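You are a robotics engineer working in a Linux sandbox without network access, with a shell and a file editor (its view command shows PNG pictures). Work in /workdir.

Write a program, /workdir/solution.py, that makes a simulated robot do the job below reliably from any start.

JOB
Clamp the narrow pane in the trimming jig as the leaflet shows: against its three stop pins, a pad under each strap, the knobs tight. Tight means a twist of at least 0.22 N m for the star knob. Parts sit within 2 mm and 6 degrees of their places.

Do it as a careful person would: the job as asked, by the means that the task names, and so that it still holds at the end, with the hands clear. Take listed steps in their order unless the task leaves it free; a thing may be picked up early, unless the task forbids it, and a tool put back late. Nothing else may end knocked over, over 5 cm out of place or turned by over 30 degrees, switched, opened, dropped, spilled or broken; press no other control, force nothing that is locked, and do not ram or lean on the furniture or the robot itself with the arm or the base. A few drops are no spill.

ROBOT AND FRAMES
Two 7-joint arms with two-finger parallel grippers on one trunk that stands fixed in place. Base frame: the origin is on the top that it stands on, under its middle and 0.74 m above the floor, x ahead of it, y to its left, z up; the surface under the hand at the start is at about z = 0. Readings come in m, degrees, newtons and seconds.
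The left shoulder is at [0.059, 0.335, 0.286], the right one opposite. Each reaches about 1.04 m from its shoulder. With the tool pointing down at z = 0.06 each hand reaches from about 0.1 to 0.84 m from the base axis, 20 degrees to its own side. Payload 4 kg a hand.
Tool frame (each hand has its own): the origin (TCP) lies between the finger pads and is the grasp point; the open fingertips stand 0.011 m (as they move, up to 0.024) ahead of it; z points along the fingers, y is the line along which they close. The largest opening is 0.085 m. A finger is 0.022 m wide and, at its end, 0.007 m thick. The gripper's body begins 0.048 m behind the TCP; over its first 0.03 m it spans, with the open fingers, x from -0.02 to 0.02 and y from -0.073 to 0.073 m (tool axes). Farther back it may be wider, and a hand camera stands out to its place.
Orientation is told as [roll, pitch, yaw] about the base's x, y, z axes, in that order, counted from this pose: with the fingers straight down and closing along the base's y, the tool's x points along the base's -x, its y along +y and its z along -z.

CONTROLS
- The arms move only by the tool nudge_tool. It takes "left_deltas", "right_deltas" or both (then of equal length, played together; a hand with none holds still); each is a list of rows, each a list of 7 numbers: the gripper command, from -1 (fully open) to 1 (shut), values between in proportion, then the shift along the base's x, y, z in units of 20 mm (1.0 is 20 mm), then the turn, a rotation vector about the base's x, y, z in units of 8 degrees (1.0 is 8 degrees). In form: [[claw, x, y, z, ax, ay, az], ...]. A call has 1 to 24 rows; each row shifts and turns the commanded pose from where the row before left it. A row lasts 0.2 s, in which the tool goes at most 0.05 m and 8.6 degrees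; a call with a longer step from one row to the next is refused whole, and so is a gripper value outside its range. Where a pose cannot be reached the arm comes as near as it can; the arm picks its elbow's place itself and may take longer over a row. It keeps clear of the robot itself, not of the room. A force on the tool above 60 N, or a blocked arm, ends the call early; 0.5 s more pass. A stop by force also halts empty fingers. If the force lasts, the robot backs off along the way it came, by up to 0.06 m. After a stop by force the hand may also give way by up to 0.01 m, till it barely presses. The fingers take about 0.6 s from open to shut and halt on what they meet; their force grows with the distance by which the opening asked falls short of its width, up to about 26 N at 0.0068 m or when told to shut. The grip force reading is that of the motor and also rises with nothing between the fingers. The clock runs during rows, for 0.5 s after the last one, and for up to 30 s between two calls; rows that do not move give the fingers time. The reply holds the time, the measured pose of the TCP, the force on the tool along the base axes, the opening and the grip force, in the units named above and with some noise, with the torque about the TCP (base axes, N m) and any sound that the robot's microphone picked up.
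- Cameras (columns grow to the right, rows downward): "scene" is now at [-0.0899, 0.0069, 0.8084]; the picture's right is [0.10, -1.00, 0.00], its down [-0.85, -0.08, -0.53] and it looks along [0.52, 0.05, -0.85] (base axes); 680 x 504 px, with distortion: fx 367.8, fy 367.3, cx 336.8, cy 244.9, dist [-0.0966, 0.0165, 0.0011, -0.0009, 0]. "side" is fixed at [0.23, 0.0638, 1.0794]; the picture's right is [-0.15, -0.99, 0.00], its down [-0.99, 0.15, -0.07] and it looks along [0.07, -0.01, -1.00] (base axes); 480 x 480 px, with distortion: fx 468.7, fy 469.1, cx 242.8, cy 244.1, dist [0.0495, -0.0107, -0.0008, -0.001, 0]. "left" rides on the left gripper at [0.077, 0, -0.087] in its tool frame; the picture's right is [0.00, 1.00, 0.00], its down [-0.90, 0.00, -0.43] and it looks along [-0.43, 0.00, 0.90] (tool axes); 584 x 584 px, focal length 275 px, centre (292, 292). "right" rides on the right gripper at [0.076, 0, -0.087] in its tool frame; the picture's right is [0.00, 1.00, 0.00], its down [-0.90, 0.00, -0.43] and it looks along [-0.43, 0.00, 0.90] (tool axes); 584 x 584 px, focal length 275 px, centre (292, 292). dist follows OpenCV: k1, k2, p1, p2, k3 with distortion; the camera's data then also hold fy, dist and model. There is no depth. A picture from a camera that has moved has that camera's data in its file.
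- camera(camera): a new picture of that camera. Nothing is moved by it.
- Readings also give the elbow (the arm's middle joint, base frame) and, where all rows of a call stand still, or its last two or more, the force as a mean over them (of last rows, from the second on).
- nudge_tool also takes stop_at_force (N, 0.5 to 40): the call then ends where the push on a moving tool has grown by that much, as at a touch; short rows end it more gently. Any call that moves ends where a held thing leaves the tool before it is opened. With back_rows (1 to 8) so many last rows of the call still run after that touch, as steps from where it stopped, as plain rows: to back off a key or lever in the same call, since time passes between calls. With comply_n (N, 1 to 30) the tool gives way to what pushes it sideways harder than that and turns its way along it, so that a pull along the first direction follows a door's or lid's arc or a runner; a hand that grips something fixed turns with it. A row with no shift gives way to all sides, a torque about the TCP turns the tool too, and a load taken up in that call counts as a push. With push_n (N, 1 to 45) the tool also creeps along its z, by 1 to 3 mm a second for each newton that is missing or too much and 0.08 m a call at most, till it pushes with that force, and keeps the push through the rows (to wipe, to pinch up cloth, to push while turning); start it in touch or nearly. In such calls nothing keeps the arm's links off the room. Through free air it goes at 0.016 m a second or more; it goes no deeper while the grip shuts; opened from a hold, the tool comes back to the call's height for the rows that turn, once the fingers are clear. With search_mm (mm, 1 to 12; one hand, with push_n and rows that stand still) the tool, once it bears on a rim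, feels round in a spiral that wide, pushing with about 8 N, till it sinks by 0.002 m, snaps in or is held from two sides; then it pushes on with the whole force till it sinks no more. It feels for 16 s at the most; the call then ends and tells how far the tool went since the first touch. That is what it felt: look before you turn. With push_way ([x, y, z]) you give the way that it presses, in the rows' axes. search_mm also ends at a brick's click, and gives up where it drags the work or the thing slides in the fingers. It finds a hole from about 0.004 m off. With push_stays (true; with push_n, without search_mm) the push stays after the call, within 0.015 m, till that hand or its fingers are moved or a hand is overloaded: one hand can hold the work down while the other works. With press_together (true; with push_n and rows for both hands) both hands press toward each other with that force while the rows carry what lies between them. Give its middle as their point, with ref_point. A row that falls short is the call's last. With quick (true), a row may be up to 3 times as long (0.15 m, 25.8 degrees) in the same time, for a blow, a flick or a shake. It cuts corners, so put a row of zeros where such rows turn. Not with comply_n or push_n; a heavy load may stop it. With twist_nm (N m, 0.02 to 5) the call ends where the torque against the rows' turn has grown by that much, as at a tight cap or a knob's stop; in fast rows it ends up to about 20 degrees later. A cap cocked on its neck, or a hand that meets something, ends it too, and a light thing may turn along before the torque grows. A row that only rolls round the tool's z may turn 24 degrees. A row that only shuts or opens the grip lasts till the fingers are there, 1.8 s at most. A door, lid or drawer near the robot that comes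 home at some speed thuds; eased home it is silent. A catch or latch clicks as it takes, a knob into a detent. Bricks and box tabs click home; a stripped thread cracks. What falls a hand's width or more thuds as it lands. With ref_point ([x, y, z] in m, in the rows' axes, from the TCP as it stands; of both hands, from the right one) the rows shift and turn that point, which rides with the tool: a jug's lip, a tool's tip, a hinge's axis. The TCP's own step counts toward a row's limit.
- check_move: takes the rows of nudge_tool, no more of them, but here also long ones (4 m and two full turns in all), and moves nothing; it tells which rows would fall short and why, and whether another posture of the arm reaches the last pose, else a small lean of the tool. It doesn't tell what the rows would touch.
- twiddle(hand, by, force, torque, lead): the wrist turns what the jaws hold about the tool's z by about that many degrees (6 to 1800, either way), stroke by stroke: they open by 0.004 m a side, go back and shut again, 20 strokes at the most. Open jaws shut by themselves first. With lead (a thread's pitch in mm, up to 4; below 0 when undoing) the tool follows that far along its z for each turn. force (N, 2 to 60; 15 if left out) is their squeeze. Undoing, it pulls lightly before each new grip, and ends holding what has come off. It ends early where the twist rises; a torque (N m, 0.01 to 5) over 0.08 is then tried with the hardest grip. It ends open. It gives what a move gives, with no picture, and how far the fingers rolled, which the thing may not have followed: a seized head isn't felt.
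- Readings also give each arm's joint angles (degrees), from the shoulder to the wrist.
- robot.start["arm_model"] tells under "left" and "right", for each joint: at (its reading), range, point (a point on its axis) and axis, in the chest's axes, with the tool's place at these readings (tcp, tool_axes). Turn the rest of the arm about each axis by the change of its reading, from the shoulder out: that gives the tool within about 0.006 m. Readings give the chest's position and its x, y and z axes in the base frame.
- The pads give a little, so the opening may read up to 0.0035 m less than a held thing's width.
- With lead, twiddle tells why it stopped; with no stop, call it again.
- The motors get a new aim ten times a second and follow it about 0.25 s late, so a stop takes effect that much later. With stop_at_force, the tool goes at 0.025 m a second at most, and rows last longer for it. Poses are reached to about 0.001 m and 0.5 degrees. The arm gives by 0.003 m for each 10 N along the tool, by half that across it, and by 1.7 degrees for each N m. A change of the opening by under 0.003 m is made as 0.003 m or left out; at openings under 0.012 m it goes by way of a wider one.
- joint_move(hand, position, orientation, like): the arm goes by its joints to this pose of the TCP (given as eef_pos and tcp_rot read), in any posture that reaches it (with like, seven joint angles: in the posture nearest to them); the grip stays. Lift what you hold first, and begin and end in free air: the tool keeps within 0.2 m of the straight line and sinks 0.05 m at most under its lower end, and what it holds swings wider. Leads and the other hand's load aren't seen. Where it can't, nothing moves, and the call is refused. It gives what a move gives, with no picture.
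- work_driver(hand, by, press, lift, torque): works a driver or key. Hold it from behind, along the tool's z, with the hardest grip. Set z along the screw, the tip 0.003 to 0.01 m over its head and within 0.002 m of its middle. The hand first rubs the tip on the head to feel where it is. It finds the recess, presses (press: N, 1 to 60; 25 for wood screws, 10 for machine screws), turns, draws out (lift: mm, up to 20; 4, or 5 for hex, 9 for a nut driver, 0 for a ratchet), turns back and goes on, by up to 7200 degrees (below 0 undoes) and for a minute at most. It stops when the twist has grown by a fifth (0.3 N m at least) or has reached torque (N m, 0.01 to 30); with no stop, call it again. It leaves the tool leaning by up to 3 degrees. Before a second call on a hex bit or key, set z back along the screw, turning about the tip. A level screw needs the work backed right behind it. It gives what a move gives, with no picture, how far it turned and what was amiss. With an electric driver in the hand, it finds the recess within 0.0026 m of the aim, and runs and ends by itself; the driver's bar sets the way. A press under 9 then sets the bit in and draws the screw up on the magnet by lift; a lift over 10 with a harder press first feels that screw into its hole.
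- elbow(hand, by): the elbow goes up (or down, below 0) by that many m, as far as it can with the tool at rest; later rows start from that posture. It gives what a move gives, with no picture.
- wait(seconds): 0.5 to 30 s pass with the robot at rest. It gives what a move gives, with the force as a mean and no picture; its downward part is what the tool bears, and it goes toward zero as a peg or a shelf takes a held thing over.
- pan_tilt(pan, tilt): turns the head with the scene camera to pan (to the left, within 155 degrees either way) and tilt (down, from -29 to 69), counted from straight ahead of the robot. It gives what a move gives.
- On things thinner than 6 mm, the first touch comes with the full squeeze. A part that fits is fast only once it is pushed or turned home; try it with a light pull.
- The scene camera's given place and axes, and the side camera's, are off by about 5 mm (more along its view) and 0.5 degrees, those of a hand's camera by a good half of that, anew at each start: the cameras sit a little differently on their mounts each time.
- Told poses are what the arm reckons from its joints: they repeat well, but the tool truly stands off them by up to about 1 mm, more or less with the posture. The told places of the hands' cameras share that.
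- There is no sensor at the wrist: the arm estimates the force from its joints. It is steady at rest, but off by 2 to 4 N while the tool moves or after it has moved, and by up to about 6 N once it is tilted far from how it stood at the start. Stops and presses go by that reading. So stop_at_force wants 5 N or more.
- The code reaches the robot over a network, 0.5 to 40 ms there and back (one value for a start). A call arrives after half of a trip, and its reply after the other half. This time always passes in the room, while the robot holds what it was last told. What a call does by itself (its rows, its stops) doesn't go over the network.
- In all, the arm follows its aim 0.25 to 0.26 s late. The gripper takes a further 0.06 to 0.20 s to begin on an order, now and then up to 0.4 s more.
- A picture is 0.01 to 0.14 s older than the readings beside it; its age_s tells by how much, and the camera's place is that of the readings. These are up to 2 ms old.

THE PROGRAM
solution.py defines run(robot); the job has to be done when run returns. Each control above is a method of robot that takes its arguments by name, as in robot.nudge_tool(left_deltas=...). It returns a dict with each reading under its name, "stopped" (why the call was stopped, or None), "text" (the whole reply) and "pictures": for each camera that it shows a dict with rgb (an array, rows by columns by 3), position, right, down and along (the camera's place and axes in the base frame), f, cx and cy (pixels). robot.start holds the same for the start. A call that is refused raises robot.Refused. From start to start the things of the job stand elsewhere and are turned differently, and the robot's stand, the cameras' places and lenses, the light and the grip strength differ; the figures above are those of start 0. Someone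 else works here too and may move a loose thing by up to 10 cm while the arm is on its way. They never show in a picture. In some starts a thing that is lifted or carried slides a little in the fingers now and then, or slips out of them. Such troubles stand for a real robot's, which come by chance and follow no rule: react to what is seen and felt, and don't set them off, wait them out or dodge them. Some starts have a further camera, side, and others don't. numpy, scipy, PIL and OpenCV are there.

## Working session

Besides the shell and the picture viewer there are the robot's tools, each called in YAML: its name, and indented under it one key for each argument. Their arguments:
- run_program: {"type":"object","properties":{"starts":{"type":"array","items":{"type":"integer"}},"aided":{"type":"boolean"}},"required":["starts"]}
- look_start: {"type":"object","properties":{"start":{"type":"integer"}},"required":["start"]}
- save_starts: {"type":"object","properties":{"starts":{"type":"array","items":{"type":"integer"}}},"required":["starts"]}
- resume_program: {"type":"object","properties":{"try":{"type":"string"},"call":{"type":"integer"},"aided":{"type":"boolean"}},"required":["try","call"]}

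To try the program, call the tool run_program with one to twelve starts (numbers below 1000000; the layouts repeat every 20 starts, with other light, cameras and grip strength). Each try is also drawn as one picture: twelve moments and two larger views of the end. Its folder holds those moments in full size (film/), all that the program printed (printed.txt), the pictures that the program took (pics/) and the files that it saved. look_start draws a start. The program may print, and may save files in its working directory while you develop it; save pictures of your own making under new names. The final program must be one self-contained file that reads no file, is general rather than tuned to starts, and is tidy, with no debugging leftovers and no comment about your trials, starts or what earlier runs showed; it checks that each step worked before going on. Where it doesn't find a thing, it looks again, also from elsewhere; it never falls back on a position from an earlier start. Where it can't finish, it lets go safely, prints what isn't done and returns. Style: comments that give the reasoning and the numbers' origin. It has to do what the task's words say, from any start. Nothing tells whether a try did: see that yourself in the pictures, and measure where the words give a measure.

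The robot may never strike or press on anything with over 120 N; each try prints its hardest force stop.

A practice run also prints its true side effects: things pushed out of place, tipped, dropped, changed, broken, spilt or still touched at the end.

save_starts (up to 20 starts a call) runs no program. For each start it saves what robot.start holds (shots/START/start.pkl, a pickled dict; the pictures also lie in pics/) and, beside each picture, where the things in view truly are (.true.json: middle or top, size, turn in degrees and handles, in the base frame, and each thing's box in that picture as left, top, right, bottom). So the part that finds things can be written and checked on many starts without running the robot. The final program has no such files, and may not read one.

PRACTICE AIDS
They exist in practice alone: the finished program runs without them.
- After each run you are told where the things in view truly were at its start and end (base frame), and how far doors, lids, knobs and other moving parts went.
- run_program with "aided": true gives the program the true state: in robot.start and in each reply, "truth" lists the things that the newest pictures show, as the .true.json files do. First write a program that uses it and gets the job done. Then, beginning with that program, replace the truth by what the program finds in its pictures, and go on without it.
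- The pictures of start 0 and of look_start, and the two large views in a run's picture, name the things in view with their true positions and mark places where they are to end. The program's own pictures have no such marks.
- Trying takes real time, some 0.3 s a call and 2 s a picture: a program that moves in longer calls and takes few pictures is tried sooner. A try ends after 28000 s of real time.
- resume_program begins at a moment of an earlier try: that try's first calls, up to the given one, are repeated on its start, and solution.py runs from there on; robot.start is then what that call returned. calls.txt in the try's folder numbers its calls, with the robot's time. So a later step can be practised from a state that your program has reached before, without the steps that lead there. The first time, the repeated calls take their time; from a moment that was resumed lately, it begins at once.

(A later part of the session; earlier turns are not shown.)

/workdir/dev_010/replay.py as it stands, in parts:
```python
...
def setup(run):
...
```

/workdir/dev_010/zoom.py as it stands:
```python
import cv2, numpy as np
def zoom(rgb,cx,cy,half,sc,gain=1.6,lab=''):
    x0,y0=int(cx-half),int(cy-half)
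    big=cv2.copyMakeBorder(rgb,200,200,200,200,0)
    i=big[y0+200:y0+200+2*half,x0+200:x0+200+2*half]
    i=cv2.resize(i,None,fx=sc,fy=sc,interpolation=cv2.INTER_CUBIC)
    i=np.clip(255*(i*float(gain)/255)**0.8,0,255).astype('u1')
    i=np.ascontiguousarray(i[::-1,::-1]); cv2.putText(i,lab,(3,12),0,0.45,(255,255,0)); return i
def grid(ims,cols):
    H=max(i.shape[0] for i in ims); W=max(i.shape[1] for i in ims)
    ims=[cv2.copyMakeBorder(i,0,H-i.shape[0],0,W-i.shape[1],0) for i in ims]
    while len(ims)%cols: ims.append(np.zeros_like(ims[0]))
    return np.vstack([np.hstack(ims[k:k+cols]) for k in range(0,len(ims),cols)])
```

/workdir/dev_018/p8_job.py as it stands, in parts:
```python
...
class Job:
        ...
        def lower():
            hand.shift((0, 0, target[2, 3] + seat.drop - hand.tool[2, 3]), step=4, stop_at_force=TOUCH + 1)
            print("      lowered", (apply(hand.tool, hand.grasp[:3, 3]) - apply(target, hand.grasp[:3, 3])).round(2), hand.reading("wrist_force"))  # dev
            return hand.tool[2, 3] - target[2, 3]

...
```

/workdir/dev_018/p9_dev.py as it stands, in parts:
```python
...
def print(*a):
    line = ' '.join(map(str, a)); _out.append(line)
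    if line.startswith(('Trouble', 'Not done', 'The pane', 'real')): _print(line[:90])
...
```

```bash
cd /workdir && cat dev/p7_plan.py; cat dev/p5_hand.py
```

```text
# ----------------------------------------------------------------------------
# Choosing a hand and a grip.
# ----------------------------------------------------------------------------
HOVER = 80.0     # a part is first looked at from this far over the grip
OVER_JIG = 86.0  # a load comes over its seat this high: 19 mm over the studs
# About the line along which the jaws close; above 0 the camera is on the upper side.  A lean
# reaches near the shoulder, far out or under the leaflet, and lets a fallen part be turned up.
LEANS = (0, 15, -15, 30, -30, 45, 60)
SLOPE = 0.68     # the sine of the steepest that line may be; beyond it the knuckles meet the bench

# A hand at a tool pose: its posture a little higher up, and by how much its jaws may be
# wider than the part.  With drag, it doesn't grip the part but pulls it that way.
Stance = collections.namedtuple("Stance", "cost hand tool width spare joints drag", defaults=[None])


def backed(tool, by):
    """A tool drawn back from a grip: upwards, but square to the line along which its jaws close."""
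    return pose(by * unit(EZ - tool[2, 1] * tool[:3, 1])) @ tool


def lowest(solids):
    return min(solid.low[2] for solid in solids)


def shortfall(tool, width, floor):
    """How far a tool has to rise for its slightly opened fingertips to stay 2 mm over a floor."""
    tips = corners((-11, 11), (-width / 2 - 11, width / 2 + 11), (tip_reach(width),))
    return max(floor + 2 - apply(tool, tips)[:, 2].min(), 0)


def grips_on(thing):
    """The tool poses that grip a thing as it lies, with their widths and costs."""
    floor = lowest(thing.solids)
    for grip in thing.kind.grips:
        axis, point = thing.T[:3, :3] @ grip.axis, apply(thing.T, grip.point)
        for across, lean in itertools.product((axis, -axis), LEANS) if abs(axis[2]) < SLOPE else ():
            T = DOWN @ pose(turn=(0, lean, 0))
            # A leaning finger holds with its lower corner, 11 mm from its middle.
            corner, hold = apply(T, [(-x * np.clip(lean / full, -1, 1), 0, tip_reach(grip.width))
                                     for x, full in ((11, 1), (8, 30))])
            T[:3, 3] = -hold[0], 0, -grip.bite - corner[2]
            T = flat(*point, heading(across) - 90) @ pose(turn=(90 - angle_between(across, EZ), 0, 0)) @ T
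            short = shortfall(T, grip.width, floor) / norm(across[:2])
            if short < 5:  # which leaves a bite of 3 mm on the pane, the flattest part
                yield backed(T, short), grip.width, grip.cost


def lean_cost(tool):
    """Upright is surest; with the camera on the low side it sees less and comes near the bench."""
    lean, camera_low, slope = lean_of(tool), tool[2, 0] < -0.05, abs(tool[2, 1])
    return lean / 10 * (1 + camera_low / 2) + 3 * slope if lean < (52 if camera_low else 65) and slope < SLOPE else np.inf


def cheapest(options):
    return min(filter(None, options), key=lambda option: option[0], default=None)


class Planner:
    """Plans how a thing gets to a seat (with none, out of the way), for the bench as it stands now."""

    def __init__(self, ways, thing, seat):
        self.ways, self.bench, self.thing, self.seat = ways, ways.bench, thing, seat
        self.others = self.bench.standing(thing) + TRUNK + [hand.arm.column for hand in self.bench.hands]
        self.known = {}

    def stance(self, hand, tool, width, rise):
        """How a hand can come down by rise to a pose, or None."""
        key = hand.side, width, (tool.round(2) + 0.0).tobytes()
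            self.known[key] = self._stance(hand, tool, width, rise) if lean_cost(tool) < np.inf else None

    def _stance(self, hand, tool, width, rise):
        joints, cost = self.ways.posture(hand, backed(tool, rise), tool)
        if cost > 8:
            return None
        # The sizes of the hand's body are less sure than those of the fingers.
        body = [solid.moved(tool) for solid in [PALM] + WRIST]
        near = [solid for solid in self.others if (solid.low[:2] < tool[:2, 3] + 260).all() and (solid.high[:2] > tool[:2, 3] - 260).all()]
        room = min(clearance(body, near, 14), lowest(body)) - 8
        margin, spare = max((min(room, spare / 2, clearance([solid.moved(tool) for solid in finger_solids(round(width + spare))], near, 6)), spare)
                            for spare in (12, 8, 5))
        # Fingers are set down within 1 mm.  Once the part is in them, a plan isn't given up for a hair.
        if margin < (0.7 if hand.load else 1.4):
            return None
        return Stance(cost + lean_cost(tool) + (6 - margin) / 2, hand, tool, width, spare, joints)

    def seating(self, hand, grasp, width):
        """The stances in which a hand with this grasp puts the part into its seat."""
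        goals = [self.bench.jig @ self.seat.aim @ flat(0, 0, self.seat.drop, turn) for turn in self.seat.turns] if self.seat else []
        return filter(None, (self.stance(hand, goal @ inv(grasp), width, OVER_JIG - goal[2, 3]) for goal in goals))

    def spots(self):
        """Free places on the bench from which a hand can take the part to its seat, first those
        that both hands reach with ease."""
        kind, hands = self.thing.kind, self.bench.hands
        places = corners(np.arange(200.0, 580, 20), self.bench.jig[1, 3] + np.arange(-440.0, 441, 20), (5,))
        # Room for the part, and beside it for fingers that come at it from any side.
        free = np.min([solid.gap(places) for solid in self.others], 0) - norm(kind.rests[0].half)
        reach = np.array([np.linalg.norm((places - hand.arm.shoulder)[:, :2], axis=1) for hand in hands])
        cost = np.maximum(np.abs(reach - 470) - 120, 0).sum(0) + 4 * np.maximum(60 - free, 0)
        cost += np.linalg.norm(places - self.thing.middle, axis=1) / 10
        cost[free < 20] = np.inf
        spots = []
        while cost.min() < np.inf and len(spots) < 5:
            spot = places[cost.argmin(), :2]
            cost[np.linalg.norm(places[:, :2] - spot, axis=1) < 80] = np.inf
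            there = Thing(kind, kind.rests[0], flat(*spot) @ kind.rests[0].T, 1.0, 0.0)
            if not self.seat or self.best_grip(there, self.seating, 0, first=True):
                spots.append(spot)
        return spots

    def setting_down(self, hand, grasp, width, attitudes, further=()):
        """The stances in which a hand with this grasp puts the part on the best free place that
        serves; with further, it has to be able to go on from there in one of those ways."""
        poses = []
        for attitude in attitudes:
            T = pose(turn=attitude)
            points = np.vstack([solid.points for solid in self.thing.kind.shape.placed(T)])
            tool = flat(*-points.mean(0)[:2], -points[:, 2].min()) @ T @ inv(grasp)
            # Where a leaning finger reaches lower than the part does, the part drops the last few mm.
            if lean_cost(tool) < np.inf and shortfall(tool, width, 0) < 7:
                poses.append(raised(tool, shortfall(tool, width, 0)))
        for spot in self.spots if poses else ():
            tools = (flat(*spot, 0, yaw) @ T for T in sorted(poses, key=lean_cost)[:2] for yaw in range(0, 360, 45))
            stances = [stance for stance in (self.stance(hand, tool, width, CARRY + 4) for tool in tools)
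                       if stance and (not further or self.goes_on(stance.tool @ grasp, further))]
            if stances:
                return stances
        return []

    def goes_on(self, T, further):
        """Whether the part, let go at T, can go on in one of some ways.  A round part's spin hardly matters."""
        kind = self.thing.kind
        key = len(further), (np.r_[T[:2, 3] / 20, 4 * T[:3, 2], 4 * T[:3, 0] * (kind.rests[0].period >= 180)].round() + 0.0).tobytes()
            there = Thing(kind, None, raised(T, -lowest(kind.shape.placed(T))), 1.0, 0.0)
            self.known[key] = any(self.best_grip(there, onward, first=True) for onward in further[::-1])

    def onward(self):
        """Where the part may go, in the order of preference: into its seat; else onto the bench, to be
        gripped afresh there: upright, toppling upright, halfway to upright, or just as it lies now.
        One that leans on others shifts as it is gripped, so it never goes straight to its seat."""
        kind = self.thing.kind
        ways = [self.seating] + [functools.partial(self.setting_down, attitudes=each) for each in ([(0, 0, 0)], kind.toppling)]
        for each in (kind.halfway, [turn_of(self.thing.rest.T)]):
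            ways.append(functools.partial(self.setting_down, attitudes=each, further=tuple(ways)))
        return ways[self.thing.askew:]

    def best_grip(self, thing, onward, most=90, first=False):
        """The best stance, or else the first, of those that lean no more than most, for a thing
        that is to go on in one way."""
        best, least = None, np.inf
        for tool, width, extra in sorted(grips_on(thing), key=lambda grip: grip[2] + lean_cost(grip[0])):
            for hand in self.bench.hands if extra + lean_cost(tool) < least and lean_of(tool) < most + 1 else ():
                stance = self.stance(hand, tool, width, HOVER)
                if stance:
                    cost = stance.cost + extra + self.ways.effort(hand, stance.joints) - 4 * is_over(hand, tool)
                    then = cost < least and cheapest(onward(hand, inv(tool) @ thing.T, width))
                    if then and cost + then.cost < least:
                        best, least = stance, -np.inf if first else cost + then.cost
        return best

    def pick(self):
        """The best stance for gripping the thing so that it can go on, or None."""
        return next(filter(None, (self.best_grip(self.thing, onward) for onward in self.onward())), None)

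    def drag(self):
        """For a thing that lies too close to others for the fingers: the best stance for pressing the shut
        fingertips on it and pulling it 30 mm, away from them and towards a free place, or None."""
        solids, options = self.thing.solids, []
        walls = [solid for solid in self.others if solid.high[2] > lowest(solids) + 2]

        def gap(way):
            return clearance([solid.moved(pose(way)) for solid in solids], walls, 25)

        def merit(way):
            return gap(way) - min((norm((self.thing.middle + way)[:2] - spot) for spot in self.spots), default=0) / 4

        for way in ring(30, 0, count=16):
            gain = merit(way) - merit(0 * way)
            if gain > 2 and min(gap(share * way) for share in (0.2, 0.6, 1)) > min(gap(0 * way), 2) - 0.5:
                spot = self.thing.middle[:2] + way[:2] / 10
                under = corners(spot[0] + np.arange(-8, 9, 4), spot[1] + np.arange(-8, 9, 4), np.arange(0, 100, 0.5))
                top = max(under[solid.gap(under) < 0, 2].max(initial=0) for solid in solids)
                for hand, yaw, lean in itertools.product(self.bench.hands, range(0, 360, 30), (0, 20, 40)):
                    tool = flat(*spot, top + 11 * np.sin(np.radians(lean)), yaw) @ DOWN @ pose(turn=(0, lean, 0)) @ pose(-tip_reach(0) * EZ)
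                    start = self.stance(hand, tool, 0, HOVER)
                    if start and self.stance(hand, pose(way) @ tool, 0, HOVER):
                        cost = start.cost + self.ways.effort(hand, start.joints) - 4 * is_over(hand, tool) - gain / 2
                        options.append(start._replace(cost=cost, drag=way))
        return cheapest(options)

    def put(self, hand):
        """The best stance for putting a hand's load down, and whether that is in the seat."""
        for onward in self.onward():
            stance = cheapest(stance._replace(cost=stance.cost + self.ways.effort(hand, stance.joints))
                              for stance in onward(hand, hand.grasp, hand.width))
            if stance:
                return stance, onward == self.seating
        raise Trouble(f"the {hand.side} hand has nowhere to put the {self.thing.kind.name}")


def is_over(hand, tool):
    """Whether a hand hovers so near a grip that it can go on by small steps."""
    return norm((backed(tool, HOVER) - hand.tool)[:3, 3]) < 25 and norm(turn_of(tool @ inv(hand.tool))) < 14


# ----------------------------------------------------------------------------
# One hand: moving it and gripping.
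# ----------------------------------------------------------------------------
DOWN = pose(turn=(0, 180, 0))  # the tool at rest: fingers down, closing along the base's y
TOUCH = 6.0                    # N; the force reading is off by 2 to 4 N while the tool moves
TIGHT = 0.22                   # N m, as the job asks
TWIST = 0.4                    # N m: that, with room for the wrist's error of about 0.1


class Trouble(Exception):
    """A step didn't work out; the job looks at how things stand and tries again."""


class Hand:
    def __init__(self, side, robot, readings):
        self.side, self.robot, self.readings = side, robot, readings
        self.arm = Arm(robot.start["arm_model"][side], 1000 * np.array(readings["chest position"]))
        self.aim = self.tool           # rows count from the commanded pose, not the reached one
        self.asked = self.opening
        # Out to its own side, above everything on the bench and clear of the other arm's work.
        self.berth = self.arm.shoulder + (230, 330 * self.arm.outward, 50)
        self.parked = None             # the arm's solids when it is there
        self.mount = None              # its camera's pose in the tool's frame, once measured
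        self.load = self.grasp = None  # the thing held, and its pose in the tool's frame
        self.width = 0.0               # the opening at which it was gripped

    def reading(self, name):
        return np.array(self.readings[f"{self.side}_{name}"], float)

    @property
    def tool(self):
        T = pose(1000 * self.reading("eef_pos"))
        T[:3, :3] = Rotation.from_euler("xyz", self.reading("tcp_rot"), degrees=True).as_matrix() @ DOWN[:3, :3]
        return T

    @property
    def joints(self):
        return self.reading("joint angles")

    @property
    def roll(self):
        """The last joint's angle, counted about the tool's z."""
        return self.joints[6] * self.arm.signs[6]

    @property
    def opening(self):
        return 1000 * float(self.reading("opening"))

    @property
    def is_parked(self):
        return norm(self.tool[:3, 3] - self.berth) < 30

    def solids(self):
        tool = self.tool
        return [solid.moved(tool) for solid in hand_solids(self.opening)] + self.arm.links(self.joints)

    def load_solids(self):
        return self.load.kind.shape.placed(self.tool @ self.grasp) if self.load else []

    def call(self, control, **arguments):
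        """Use a control, keep its readings, and notice at once if the load has gone."""
        reply = getattr(self.robot, control)(**arguments)
        self.readings.update(reply)
        if reply["stopped"]: print("      stopped:", reply["stopped"][:150])  # dev
        if self.load and self.opening < self.width - 5:
            self.aim, name, self.load = self.tool, self.load.kind.name, None
            raise Trouble(f"the {name} slipped out of the {self.side} hand")
        return reply

    def move(self, target, step=20.0, still=0, **options):
        """Go straight to a pose in rows of step mm, then rest for some rows.  Returns whether
        a force stopped the move."""
        shift, turn = target[:3, 3] - self.aim[:3, 3], turn_of(target @ inv(self.aim))
        count = int(np.ceil(max(norm(shift) / step, norm(turn) / 8, 1)))
        claw = float(np.clip(1 - 2 * self.asked / OPEN, -1, 1))
        rows = [[claw, *map(float, shift / count / 20), *map(float, turn / count / 8)]] * count + [[claw] + [0.0] * 6] * still
        for first in range(0, len(rows), 24):
            stopped = self.call("nudge_tool", **{f"{self.side}_deltas": rows[first:first + 24]}, **options)["stopped"]
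            if stopped:
                self.aim = self.tool
                return True
        self.aim = self.tool if "push_n" in options else target
        # The arm gives 0.3 mm a newton at most.  A push leaves its true aim a few mm deeper
        # than the tool; a larger miss means that it fell short.
        miss = norm((self.tool - self.aim)[:3, 3]) - 0.3 * norm(self.reading("wrist_force"))
        if miss > 3:
            self.aim = self.tool
        if miss > 9:
            raise Trouble(f"the {self.side} arm fell short of {target[:3, 3].round()}")
        return False

    def shift(self, by, **options):
        return self.move(pose(by) @ self.aim, **options)

    def glide(self, target, step=12.0, **options):
        """A move that should meet nothing.  It ends at rest, so that a picture is sharp and in step."""
        if self.move(target, step, still=1, **options):
            raise Trouble(f"the {self.side} hand met something")

    def settle(self, target, point, within=0.35):
        """Bring a point (tool's frame) to where it would be at the target pose.  The joints
        move in steps of up to 1 mm, so the aim is corrected by part of what is still missing."""
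        for attempt in range(5):
            miss, twist = apply(target, point) - apply(self.tool, point), turn_of(target @ inv(self.tool))
            if norm(miss[:2]) < within and abs(miss[2]) < 1 and norm(twist) < 0.6:
                return
            about = pose(apply(self.aim, point))
            correction = pose(miss * (0.6 if attempt else 1)) @ about @ pose(turn=twist * (norm(twist) > 0.4)) @ inv(about)
            self.glide(correction @ self.aim, stop_at_force=10)
        if norm(apply(target, point) - apply(self.tool, point)) > 3:
            raise Trouble(f"the {self.side} hand doesn't get to {target[:3, 3].round()}")

    def rise(self, height):
        """Straight up, till the fingers and their load are at least so high."""
        tool = self.tool
        solids = [solid.moved(tool) for solid in hand_solids(self.opening)] + self.load_solids()
        self.glide(raised(self.aim, max(height - min(solid.low[2] for solid in solids), 0)))

    def grip(self, opening):
        self.asked = opening
        self.move(self.aim)

    def twiddle(self, by, squeeze):
        """Screw down the knob between the fingers.  Returns the twist that ended it, if one did."""
        reply = self.call("twiddle", hand=self.side, by=by, force=squeeze, lead=PITCH, torque=TWIST)
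        print("      twiddle", {k: v for k, v in reply.items() if not k.startswith(("left", "right", "chest", "head", "text", "pictures", "truth"))}, self.joints)  # dev
        self.aim, self.asked, why = self.tool, self.opening, reply["stopped"] or ""
        slipped = re.search(r"([\d.]+) N m", why)
        return float(slipped[1]) if slipped else TWIST * ("torque asked" in why)

    def hop(self, target, joints):
        """Go by the joints to a pose, in the posture nearest to the given one."""
        angles = Rotation.from_matrix(target[:3, :3] @ DOWN[:3, :3].T).as_euler("xyz", degrees=True)
        stopped = self.call("joint_move", hand=self.side, position=[float(v) / 1000 for v in target[:3, 3]],
                            orientation=[float(v) for v in angles], like=[float(v) for v in joints])["stopped"]
        print("      hop", self.side, target[:3, 3].round(), round(lean_of(target)), joints.round(), "off", np.abs(self.joints - joints).max().round(), self.readings["t"])  # dev
        if stopped or norm((self.tool - target)[:3, 3]) > 6:
            self.aim = self.tool
            raise Trouble(f"the {self.side} arm was stopped on its way")
        self.aim = target
```

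```bash
cd /workdir && ls runs/019_start1001 | head -20; cat runs/019_start1001/printed.txt | head -60; wc runs/019_start1001/dev.txt
```

```text
calls.txt
dev.txt
film
film.png
log.pkl
pics
printed.txt
solution.py
trail.txt
Trouble: DROPPED stop pin.
Trouble: DROPPED stop pin.
Trouble: DROPPED pane.
Trouble: DROPPED pad.
Trouble: DROPPED strap.
Trouble: the right arm fell short of [374. -74. 161.].
Trouble: the right arm fell short of [374. -74. 162.].
Trouble: the right arm fell short of [375. -74. 162.].
Trouble: DROPPED strap.
Trouble: the strap lies the other way up than it seemed.
Trouble: the strap lies the other way up than it seemed.
Trouble: the strap lies the other way up than it seemed.
Trouble: the strap lies the other way up than it seemed.
Trouble: the strap lies the other way up than it seemed.
Trouble: the strap lies the other way up than it seemed.
Trouble: the strap lies the other way up than it seemed.
Trouble: the strap lies the other way up than it seemed.
Trouble: the strap lies the other way up than it seemed.
Trouble: the strap lies the other way up than it seemed.
Trouble: the strap lies the other way up than it seemed.
Trouble: the strap lies the other way up than it seemed.
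Not done: right strap, left star knob, right star knob.
real 2532 cpu 450
  763  9493 52547 runs/019_start1001/dev.txt
```

```bash
cd /workdir && grep -n 'DROP\|Trouble' runs/019_start1001/dev.txt | cut -c1-200; awk 'NR>=440 && NR<=560' runs/019_start1001/dev.txt | grep -v '^      \(jig\|cal\|judge\)' | cut -c1-240
```

```text
65:DROP lift stop pin [285. 277. 100.]
66:Trouble: DROPPED stop pin.
112:DROP lift stop pin [286. 277. 100.]
113:Trouble: DROPPED stop pin.
211:DROP way pane [210. 103.  99.]
212:Trouble: DROPPED pane.
298:DROP tumble pad [193. -88. 126.]
299:Trouble: DROPPED pad.
453:DROP tumble strap [376. -88. 126.]
454:Trouble: DROPPED strap.
456:Trouble: the right arm fell short of [374. -74. 161.].
458:Trouble: the right arm fell short of [374. -74. 162.].
460:Trouble: the right arm fell short of [375. -74. 162.].
527:DROP tumble strap [340. -84. 130.]
528:Trouble: DROPPED strap.
565:Trouble: the strap lies the other way up than it seemed.
581:Trouble: the strap lies the other way up than it seemed.
595:Trouble: the strap lies the other way up than it seemed.
611:Trouble: the strap lies the other way up than it seemed.
625:Trouble: the strap lies the other way up than it seemed.
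641:Trouble: the strap lies the other way up than it seemed.
665:Trouble: the strap lies the other way up than it seemed.
681:Trouble: the strap lies the other way up than it seemed.
695:Trouble: the strap lies the other way up than it seemed.
726:Trouble: the strap lies the other way up than it seemed.
742:Trouble: the strap lies the other way up than it seemed.
756:Trouble: the strap lies the other way up than it seemed.
      hop right [ 391. -184.  106.] 0 [-10.  32. -48. 119.  35.  44. 149.] off 2.0 760.3
      [pic 74 call 380]
      things: star knob [ 168. -309.   18.] 1.00/0.69; pin block [355. 321.  19.] 0.65/0.85; star knob [ 306. -369.   18.] 0.51/0.85; strap [ 388. -185.   10.] 0.98/0.84; strap [ 269. -158.   10.] 0.96/0.77
      [pic 75 call 383]
      two views [ 0.01 -0.01  0.22] 0.83 [ 393.6 -182.2    0.2] 29.1 
      nose 0.68 0.57
      gripped 22.0 [-0.6  1.8  1.9]
      [pic 76 call 388]
      load 0 0 0 [0.   0.11 0.15] [ 0.  0. -0.] 0.8
      load 0 15 0 [0.   0.11 0.15] [ 0.  0. -0.] 0.8
      load 10 15 24 [ 0.48  0.11 -0.13] [0.  0.7 0. ] 0.9
   put strap in left strap [346.  95.  67.] lean 0 cost 0.5 spare 12
      hop right [375. -88.  95.] 0 [ 18.  32. -28. 113.  22.  41. 121.] off 1.0 783.2
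DROP tumble strap [376. -88. 126.]
Trouble: DROPPED strap.
== left strap t=787
Trouble: the right arm fell short of [374. -74. 161.].
== left strap t=789
Trouble: the right arm fell short of [374. -74. 162.].
== left strap t=792
Trouble: the right arm fell short of [375. -74. 162.].
== left strap t=794
      [pic 77 call 401]
      things: star knob [ 168. -309.   18.] 1.00/0.69; pin block [355. 321.  19.] 0.65/0.85; star knob [ 306. -369.   18.] 0.51/0.85; strap [ 326. -196.   10.] 0.85/0.56; strap [ 269. -159.   10.] 0.80/0.90
== left strap t=798
   pick strap upright [ 269. -159.   10.] left lean 0 cost 0.0 spare 12 None
      hop right [ 356. -220.  202.] 41 [ 11.  40. -23.  87.  12.  97. 136.] off 1.0 814.1
      hop right [ 334. -367.  247.] 27 [-23.  21. -38. 104.  20.  87. 135.] off 1.0 816.4
      hop right [ 312. -515.  291.] 13 [-52.   8. -30. 104.  14.  78. 134.] off 1.0 818.4
      hop right [ 290. -662.  336.] 0 [-88.  16. -44.  87.  11.  82. 133.] off 3.0 820.6
      hop left [286. 525. 298.] 0 [-122.   17.  -99.  109.   17.   75.    5.] off 9.0 823.7
      hop left [282. 389. 259.] 0 [-90. -18. -57. 123. -17.  68.  -5.] off 4.0 826.0
      hop left [278. 253. 221.] 0 [-55. -11. -64. 128. -12.  58. -15.] off 4.0 828.2
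      hop left [274. 116. 183.] 0 [ -1.  15. -56. 122.  16.  50. -25.] off 2.0 831.4
      hop left [270. -20. 145.] 0 [ 27.  32. -47. 107.  29.  53. -35.] off 2.0 833.3
      hop left [ 266. -157.  106.] 0 [ 55.  43. -22.  85.  18.  55. -45.] off 1.0 835.2
      [pic 78 call 413]
      things: pin block [355. 321.  19.] 0.65/0.85; star knob [ 306. -369.   18.] 0.51/0.85; star knob [ 171. -312.   18.] 0.84/0.85; strap [ 327. -195.   10.] 0.84/0.69; strap [ 269. -159.   10.] 0.80/0.81
      [pic 79 call 416]
      two views [-0.39  0.16 -0.57] 0.82 [ 263.6 -154.5   -0.6] 143.8 
      nose 0.66 0.57
      gripped 22.0 [-0.8  0.2  2.1]
      [pic 80 call 421]
      load 0 0 0 [-0.    0.7   0.54] [-0.  0. -0.] 0.79
      load 0 15 0 [-0.    0.7   0.54] [-0.  0. -0.] 0.79
      load 10 15 24 [-1.46  0.68  1.66] [-0.  -0.4  0. ] 0.72
   put strap in left strap [346.  95.  67.] lean 0 cost 0.7 spare 12
      hop left [320.   0. 122.] 0 [ 32.  31. -28. 107.  20.  47.  36.] off 1.0 865.3
      hop left [346.  95. 112.] 0 [ 17.  28. -31. 117.  22.  42. 118.] off 1.0 870.0
      [pic 81 call 425]
      load 0 0 0 [ 0.    0.1  -0.42] [-0.   0.   0.1] 0.86
      load 0 15 0 [ 0.    0.1  -0.44] [-0.   0.   0.1] 0.86
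      load 10 15 24 [ 0.03  0.1  -0.39] [-0.   0.2  0.1] 0.86
      [pic 82 call 427]
      load 0 0 0 [0.   0.01 0.  ] [-0.  0.  0.] 0.86
      load 0 15 0 [0.   0.01 0.  ] [-0.  0.  0.] 0.86
      load 10 15 24 [-0.03  0.01  0.13] [-0.   0.2  0. ] 0.86
      lowered [-0.64  0.26  0.14] [-1.  -0.5 -0.4]
      [pic 83 call 438]
== right strap t=887
   pick strap upright [ 327. -195.   10.] left lean 0 cost 0.0 spare 12 None
      hop left [338. -49. 120.] 0 [ 38.  36. -25.  97.  18.  52. 101.] off 1.0 889.3
      hop left [ 330. -194.  106.] 0 [ 53.  50. -19.  70.  16.  63.  82.] off 1.0 891.2
      [pic 84 call 442]
      things: pin block [355. 321.  19.] 0.65/0.85; star knob [ 171. -312.   18.] 0.84/0.85; star knob [ 306. -369.   18.] 0.94/0.87; strap [ 327. -196.   10.] 0.96/0.84
      [pic 85 call 445]
      two views [ 0.27  0.08 -0.3 ] 0.84 [ 333.3 -192.9   -0.3] 23.8 
      nose 0.77 0.59
      gripped 22.0 [-1.3  0.2  1.7]
      [pic 86 call 450]
      load 0 0 0 [ 0.   -0.25  0.15] [ 0.  0. -0.] 0.89
      load 0 15 0 [ 0.   -0.25  0.15] [ 0.  0. -0.] 0.89
      load 10 15 24 [ 0.03 -0.24  0.22] [-0.   0.4 -0. ] 0.9
   put strap in right strap [346.   5.  67.] lean 0 cost 0.3 spare 12
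      hop left [339. -84. 100.] 0 [ 42.  40. -23.  92.  19.  51.  78.] off 1.0 907.8
DROP tumble strap [340. -84. 130.]
Trouble: DROPPED strap.
== right strap t=911
      [pic 87 call 457]
      things: pin block [355. 321.  19.] 0.65/0.85; star knob [ 171. -312.   18.] 0.84/0.85; star knob [ 306. -369.   18.] 0.94/0.87; strap UPSIDE DOWN [341. -42.  30.] 0.90/0.86
== right strap t=915
   pick strap upside down [341. -42.  30.] left lean 15 cost 3.4 spare 5 None
      hop left [342. -42. 128.] 15 [ 42.  32. -28. 106.  41.  46. -95.] off 1.0 937.9
      [pic 88 call 460]
      things: pin block [355. 321.  19.] 0.65/0.85; star knob [ 171. -312.   18.] 0.84/0.85; star knob [ 306. -369.   18.] 0.94/0.87; strap UPSIDE DOWN [342. -41.  30.] 0.88/0.86
      [pic 89 call 463]
      two views [0.02 0.05 0.27] 0.83 [348.6 -41.2  32.3] 1.1 
      nose 0.86 0.49
      gripped 22.0 [1.5 0.5 0.3]
      [pic 90 call 469]
      load 0 0 0 [0.   0.05 0.33] [ 0.  -0.  -0.4] 0.8
      load 0 15 0 [0.   0.05 0.33] [ 0.  -0.  -0.4] 0.8
      load 10 15 24 [ 0.18  0.06 -0.06] [ 0.   1.2 -0.4] 0.81
   put strap on the bench [ 326. -190.   28.] lean 15 cost 1.7 spare 12
      hop left [ 326. -190.   87.] 15 [ 59.  48. -20.  81.  37.  54. -95.] off 1.0 973.2
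      [pic 91 call 477]
      things: pin block [355. 321.  19.] 0.65/0.85; star knob [ 171. -312.   18.] 0.84/0.85; star knob [ 306. -369.   18.] 0.94/0.87; strap [ 325. -190.   10.] 1.00/0.76
== right strap t=983
   pick strap upright [ 325. -190.   10.] left lean 0 cost 0.0 spare 12 None
      hop left [ 328. -190.  106.] 0 [ 53.  49. -20.  71.  17.  62. -74.] off 1.0 994.7
      [pic 92 call 480]
```

```bash
cd /workdir && awk 'NR>=556 && NR<=760' runs/019_start1001/dev.txt | grep -v '^      \(jig\|cal\|judge\|hop\)' | sed 's/things:.*star knob[^;]*; strap/things: strap/' | cut -c1-200 | head -120; ls runs/019_start1001/pics | sed -n 90,96p
```

```text
      things: strap [ 325. -190.   10.] 1.00/0.76
== right strap t=983
   pick strap upright [ 325. -190.   10.] left lean 0 cost 0.0 spare 12 None
      [pic 92 call 480]
      things: strap [ 325. -190.   10.] 1.00/0.79
      [pic 93 call 483]
      two views [-0.25 -0.07 -0.17] 0.77 [ 331.1 -190.2   -0.2] -0.1 
      nose 0.45 0.75
Trouble: the strap lies the other way up than it seemed.
== right strap t=1011
      [pic 94 call 487]
      things: strap UPSIDE DOWN [ 325. -190.   10.] 0.00/0.84; star knob [ 306. -369.   18.] 0.88/0.88
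== right strap t=1016
   pick strap upside down [ 325. -190.   10.] left lean 60 cost 8.7 spare 12 None
      [pic 95 call 491]
      things: strap UPSIDE DOWN [ 325. -190.   10.] 0.00/0.84; star knob [ 306. -369.   18.] 0.88/0.88
      [pic 96 call 494]
      two views [0.19 0.4  0.11] 0.81 [ 331.3 -189.8   12. ] 0.2 
      nose 0.62 0.92
Trouble: the strap lies the other way up than it seemed.
== right strap t=1041
      [pic 97 call 498]
      things: strap [ 325. -190.   10.] 0.00/0.81
== right strap t=1046
   pick strap upright [ 325. -190.   10.] left lean 0 cost 0.0 spare 12 None
      [pic 98 call 502]
      things: strap [ 325. -190.   10.] 0.00/0.81; star knob [ 306. -369.   18.] 0.88/0.87
      [pic 99 call 505]
      two views [-0.35 -0.36 -0.46] 0.77 [ 331.1 -190.2   -0.3] -0.1 
      nose 0.39 0.71
Trouble: the strap lies the other way up than it seemed.
== right strap t=1070
      [pic 100 call 509]
      things: strap UPSIDE DOWN [ 325. -190.   10.] 0.00/0.84; star knob [ 306. -369.   18.] 0.94/0.87
== right strap t=1075
   pick strap upside down [ 325. -190.   10.] left lean 60 cost 8.8 spare 12 None
      [pic 101 call 513]
      things: strap UPSIDE DOWN [ 325. -190.   10.] 0.00/0.84; star knob [ 306. -369.   18.] 0.94/0.87
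      [pic 102 call 516]
      two views [0.09 0.46 0.14] 0.78 [ 331.3 -189.7   11.7] 0.2 
      nose 0.63 0.91
Trouble: the strap lies the other way up than it seemed.
== right strap t=1092
      [pic 103 call 520]
      things: strap [ 325. -190.   10.] 0.00/0.75
== right strap t=1097
   pick strap upright [ 325. -190.   10.] left lean 0 cost 0.0 spare 12 None
      [pic 104 call 524]
      things: strap [ 325. -190.   10.] 0.00/0.75; star knob [ 306. -369.   18.] 0.88/0.87
      [pic 105 call 527]
      two views [-0.37 -0.52 -0.25] 0.77 [ 330.9 -190.3   -0.3] -0.1 
      nose 0.41 0.73
Trouble: the strap lies the other way up than it seemed.
== right strap t=1117
      [pic 106 call 531]
      things: strap UPSIDE DOWN [ 324. -190.   10.] 0.00/0.86; star knob [ 306. -369.   18.] 0.94/0.87
== right strap t=1122
   pick strap upside down [ 324. -190.   10.] left lean 60 cost 8.8 spare 12 None
      [pic 107 call 535]
      things: strap UPSIDE DOWN [ 324. -190.   10.] 0.00/0.86; star knob [ 306. -369.   18.] 0.94/0.87
      [pic 108 call 538]
      two views [0.45 0.43 0.11] 0.82 [ 331.4 -189.8   11.8] 0.2 
      nose 0.72 0.96
Trouble: the strap lies the other way up than it seemed.
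== right strap t=1147
      [pic 109 call 542]
      things: strap [ 338. -190.   10.] 0.71/0.73
== right strap t=1152
   pick strap upright [ 338. -190.   10.] left lean 0 cost 0.0 spare 12 None
      [pic 110 call 546]
      things: strap UPSIDE DOWN [ 325. -190.   10.] 1.00/0.88
   pick strap upside down [ 325. -190.   10.] left lean 60 cost 8.7 spare 12 None
      [pic 111 call 550]
      things: strap [ 325. -190.   10.] 0.73/0.80
   pick strap upright [ 325. -190.   10.] left lean 0 cost 0.0 spare 12 None
      [pic 112 call 554]
      things: strap [ 325. -190.   10.] 1.00/0.79
      [pic 113 call 557]
      two views [ 0.02 -0.13 -0.29] 0.78 [ 331.1 -190.    -0.3] -0.1 
      nose 0.46 0.72
Trouble: the strap lies the other way up than it seemed.
== right strap t=1206
      [pic 114 call 561]
      things: strap UPSIDE DOWN [ 325. -190.   10.] 0.00/0.87; star knob [ 306. -369.   18.] 0.94/0.86
== right strap t=1212
   pick strap upside down [ 325. -190.   10.] left lean 60 cost 8.7 spare 12 None
      [pic 115 call 565]
      things: strap UPSIDE DOWN [ 325. -190.   10.] 0.00/0.87; star knob [ 306. -369.   18.] 0.94/0.86
      [pic 116 call 568]
      two views [0.24 0.26 0.11] 0.8 [ 331.4 -189.7   11.9] 0.3 
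      nose 0.71 0.93
Trouble: the strap lies the other way up than it seemed.
== right strap t=1236
      [pic 117 call 572]
      things: strap [ 325. -190.   10.] 0.00/0.80
== right strap t=1241
   pick strap upright [ 325. -190.   10.] left lean 0 cost 0.0 spare 12 None
      [pic 118 call 576]
      things: strap [ 325. -190.   10.] 0.00/0.80; star knob [ 306. -369.   18.] 0.88/0.88
      [pic 119 call 579]
      two views [-0.45 -0.47 -0.23] 0.77 [ 331.1 -190.2   -0.3] -0.0 
      nose 0.4 0.75
Trouble: the strap lies the other way up than it seemed.
== right strap t=1264
      [pic 120 call 583]
      things: strap UPSIDE DOWN [ 325. -190.   10.] 0.00/0.84; star knob [ 306. -369.   18.] 0.94/0.87
== right strap t=1269
   pick strap upside down [ 325. -190.   10.] left lean 60 cost 8.8 spare 12 None
      [pic 121 call 587]
      things: strap [ 338. -190.   10.] 0.73/0.70
   pick strap upright [ 338. -190.   10.] left lean 0 cost 0.0 spare 12 None
      [pic 122 call 591]
      things: strap UPSIDE DOWN [ 324. -190.   10.] 1.00/0.88
   pick strap upside down [ 324. -190.   10.] left lean 60 cost 8.6 spare 12 None
      [pic 123 call 595]
      things: strap [ 325. -190.   10.] 0.73/0.82
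   pick strap upright [ 325. -190.   10.] left lean 0 cost 0.0 spare 12 None
      [pic 124 call 599]
      things: strap [ 325. -190.   10.] 1.00/0.78
      [pic 125 call 602]
236_right.png
242_right.json
242_right.png
254_right.json
254_right.png
258_right.json
258_right.png
```

```bash
cd /workdir && python3 - <<'E'
import cv2, numpy as np, glob
fs=[]
for n in (480,483,491,494):
    f=glob.glob('runs/019_start1001/pics/%03d_*.png'%n) or glob.glob('runs/019_start1001/pics/%d_*.png'%n)
    print(f)
    fs.append(cv2.imread(f[0]))
cv2.imwrite('/tmp/a.png',np.vstack([np.hstack(fs[:2]),np.hstack(fs[2:])]))
E
cat dev/replay.py | head -60; cat dev/t_flip2.py
```

```text
[]
import pickle, json, glob, cv2, numpy as np, sys, os
exec(''.join(open(f).read() for f in sorted(glob.glob('/workdir/dev/p[1-8]_*.py'))))
exec(open('/workdir/dev/zoom.py').read())
np.set_printoptions(precision=2,suppress=True,linewidth=200)
def load(run):
    d=glob.glob(f'/workdir/runs/{run}*')[0]
    L=pickle.load(open(d+'/log.pkl','rb'))
    fs=[f for f in sorted(glob.glob(d+'/pics/*.png'),key=lambda f:int(os.path.basename(f).split('_')[0])) if not os.path.basename(f).startswith('000_')]
    for l,f in zip(L['log'],fs): l['file']=f
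    return L
def picture(l):
    p=json.load(open(l['file'][:-4]+'.json')); p['rgb']=cv2.imread(l['file'])[:,:,::-1].copy(); return p
class Fake:
    class Refused(Exception): pass
    def __init__(s,L):
        s.L=L; s.start=dict(L['log'][0]['read'],arm_model=L['arm_model']); s.i=0
    def camera(s,camera): 
        l=s.L['log'][s.i]; return dict(pictures={camera:picture(l)})
def at(bench,i):
    bench.robot.i=i; l=bench.robot.L['log'][i]; bench.readings.update(l['read'])
    h={h.side:h for h in bench.hands}.get(l['cam'])
    return bench.look(h)
def draw(v,items,gain=1.5,sc=3,half=110,centre=None,lab=''):
    """items: (shape,T[,others])"""
    c=v.project(items[0][1][:3,3]) if centre is None else np.array(centre)
    x0,y0=int(c[0]-half),int(c[1]-half)
    big=cv2.copyMakeBorder(v.rgb,400,400,400,400,0)
    i=cv2.resize(big[y0+400:y0+400+2*half,x0+400:x0+400+2*half],None,fx=sc,fy=sc,interpolation=cv2.INTER_CUBIC)
    i=np.ascontiguousarray(np.clip(255*(np.maximum(i,0)*gain/255)**0.8,0,255).astype('u1')[:,:,::-1])
    for it in items:
        t=Trace(v,*it).match(1)
        for p,tr,o in zip(t.uv,t.trust,t.offset):
            q=(p-(x0,y0)+0.5)*sc-0.5; g=tr*np.exp(-0.5*(o/0.8)**2)
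            cv2.circle(i,(int(round(q[0])),int(round(q[1]))),1,(0,int(255*g),int(255*(1-g))),-1)
    cv2.putText(i,lab,(3,14),0,0.5,(0,255,255))
    return i
def setup(run):
    import re
    L=load(run); job=Job(Fake(L)); b=job.bench
    txt=open(glob.glob(f'/workdir/runs/{run}*')[0]+'/printed.txt').read()
    d=glob.glob(f'/workdir/runs/{run}*')[0]; new=os.path.exists(d+'/dev.txt')
    if new: txt=open(d+'/dev.txt').read()
    for h in b.hands:
        m=re.search(r'cal %s \[(.*?)\] \S+ \[(.*?)\]'%h.side,txt)
        if m:
            x=np.array(m.group(1).split(),float); h.mount=(np.eye(4) if new else pose((76.3,0,-86.7),(-20,-20,88.33)))@pose(x[:3],x[3:6]); b.jig=flat(*np.array(m.group(2).split(),float))
    return L,job,b
import sys; exec(open('/workdir/dev/t_fall.py').read().split("\nif __name__")[0])
_p=print
for d in sorted(glob.glob('/workdir/runs/01[12]*')):
    txt=open(d+'/dev.txt').read(); L=None
    for m in re.finditer(r'pick strap (upright|upside down|on its side)[^\n]*\n(?:[^\n]*hop[^\n]*\n)*\s*\[pic (\d+)[^\n]*\n[^\n]*things[^\n]*\n\s*\[pic (\d+)',txt):
        if L is None: L,job,b=setup(os.path.basename(d))
        i,j=int(m[2]),int(m[3]); l=L['log'][j]; views=[at(b,i),at(b,j)]
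        loose=[x for x in state(b,l) if x[0] is STRAP]
        if not loose: continue
        tcp=1000*np.array(l['read'][l['cam']+'_eef_pos']); k,c,t=min(loose,key=lambda x:norm(x[1]-tcp))
        if 3<t['tilt']<177: continue
        out=[]; true=int(t['tilt']>90)
        for rest in (STRAP.rests[true],STRAP.rests[1-true]):
            th=fit_lying(views[0],STRAP,rest,c+4*EZ,t['yaw']+90,[],c[2]-6); th.refit(views,[],0.5)
            print=lambda *a:out.append('%+.2f'%(a[1]-a[2])); r=right_way_up(th,views,[]); print=_p
            out.append('ok' if r.rest is STRAP.rests[true] else 'WRONG')
        print(d[-8:],j,'UD' if true else '  ',*out)Traceback (most recent call last):
  File "<stdin>", line 6, in <module>
IndexError: list index out of range
```

View /tmp/a.png

```text
The path /tmp/a.png does not exist. Please provide a valid path.
```

```bash
cd /workdir && cat > /tmp/s.py <<'E'
exec(open('/workdir/dev/replay.py').read())
L,job,b=setup('019_start1001')
fs=[cv2.imread(L['log'][i]['file']) for i in (92,93,95,96)]
cv2.imwrite('/tmp/a.png',np.vstack([np.hstack(fs[:2]),np.hstack(fs[2:])]))
print([t for t in L['log'][93]['read']['truth'] if 'strap' in str(t).lower()])
E
python3 /tmp/s.py; cat dev/t_fall.py | head -40
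```

```text
[{'name': 'short clamp strap', 'centre': [0.324, -0.191, 0.006], 'size': [0.022, 0.093, 0.012], 'yaw': 90.0, 'tilt': 180, 'foot_top_z': [0.0, 0.012]}, {'name': 'short clamp strap', 'centre': [0.342, 0.095, 0.046], 'size': [0.022, 0.093, 0.012], 'yaw': -90.0, 'tilt': 0, 'foot_top_z': [0.04, 0.052]}]
import sys,re,time; exec(open('/workdir/dev/replay.py').read())
NAMES={'stop pin':PIN,'narrow framed pane':PANE,'plywood pad':PAD,'short clamp strap':STRAP,'star knob':KNOB,'pin block':BLOCK}
CENTRE={PIN:(0,0,17),PANE:(0,0,5.1),PAD:(0,0,6),STRAP:(-6.5,0,6),KNOB:(0,0,11),BLOCK:(0,0,10)}
def state(b,l):
    """seats from the truth; returns the loose truths"""
    loose=[]
    for s in b.seats: s.thing=None
    for t in l['read']['truth_of']:
        if t['name']=='leaflet':
            T=flat(*(1000*np.array(t['centre'][:2])),0,t['yaw']+90); b.leaflet=T@flat(-96.5,0)
        if t['name'] not in NAMES: continue
        k=NAMES[t['name']]; c=1000*np.array(t['centre'])
        for s in b.seats:
            T=b.jig@s.pose
            if s.kind is k and t['tilt']<3 and norm((apply(T,CENTRE[k])-c)*(1,1,0.3 if k is KNOB else 1))<5.5:
                s.thing=Thing(k,k.rests[0],pose((c-apply(T,CENTRE[k]))*(1,1,k is KNOB))@T,1,0); s.good=True; break
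        else: loose.append((k,c,t))
    return loose
if __name__=='__main__':
    ims=[]; _p=print
    for d in sorted(glob.glob('/workdir/runs/%s*'%sys.argv[1])):
        txt=open(d+'/dev.txt').read()
        if 'DROPPED' not in txt: continue
        L,job,b=setup(os.path.basename(d))
        for m in re.finditer(r'Trouble: DROPPED (.*?)\.\n.*?\[pic (\d+)',txt,re.S):
            if len(sys.argv)>2 and m[1] not in sys.argv[2:]: continue
            kind=[k for k in KINDS if k.name==m[1]][0]
            for i in (int(m[2]),int(m[2])+1):
                l=L['log'][i]
                loose=[x for x in state(b,l) if x[0] is kind]
                if not loose: continue
                k,c,t=min(loose,key=lambda x:norm(x[1]-b.jig[:3,3]))
                b.things=[]; v=at(b,i); t0=time.time(); print=lambda *a:None
                b.notice(v,kind); print=_p
                th=min(b.loose(kind),key=lambda th:norm(apply(th.T,CENTRE[k])-c),default=None)
                false=[(x.kind.name,x.middle.round(),round(x.quality,2),round(x.score,2)) for x in b.things if not any(kk is x.kind and norm(apply(x.T,CENTRE[kk])-cc)<15 for kk,cc,_ in state(b,l)) and norm(x.middle-b.jig[:3,3])<200]
                s='%s %d %s true %s tilt %d'%(d[-4:],i,kind.name,c,t['tilt'])
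                if th and norm(apply(th.T,CENTRE[k])-c)<40:
                    print(s,'| err',(apply(th.T,CENTRE[k])-c).round(1),'tilt %.0f'%angle_between(th.T[:3,2],EZ),th.rest.name,'ASKEW'*th.askew,'%.2f/%.2f'%(th.score,th.quality),'%.1fs'%(time.time()-t0),false or '')
                    ims.append(draw(v,[(kind.shape,th.T)],centre=v.project(c),half=110,sc=1.5,lab='%s %d'%(d[-4:],i)))
```

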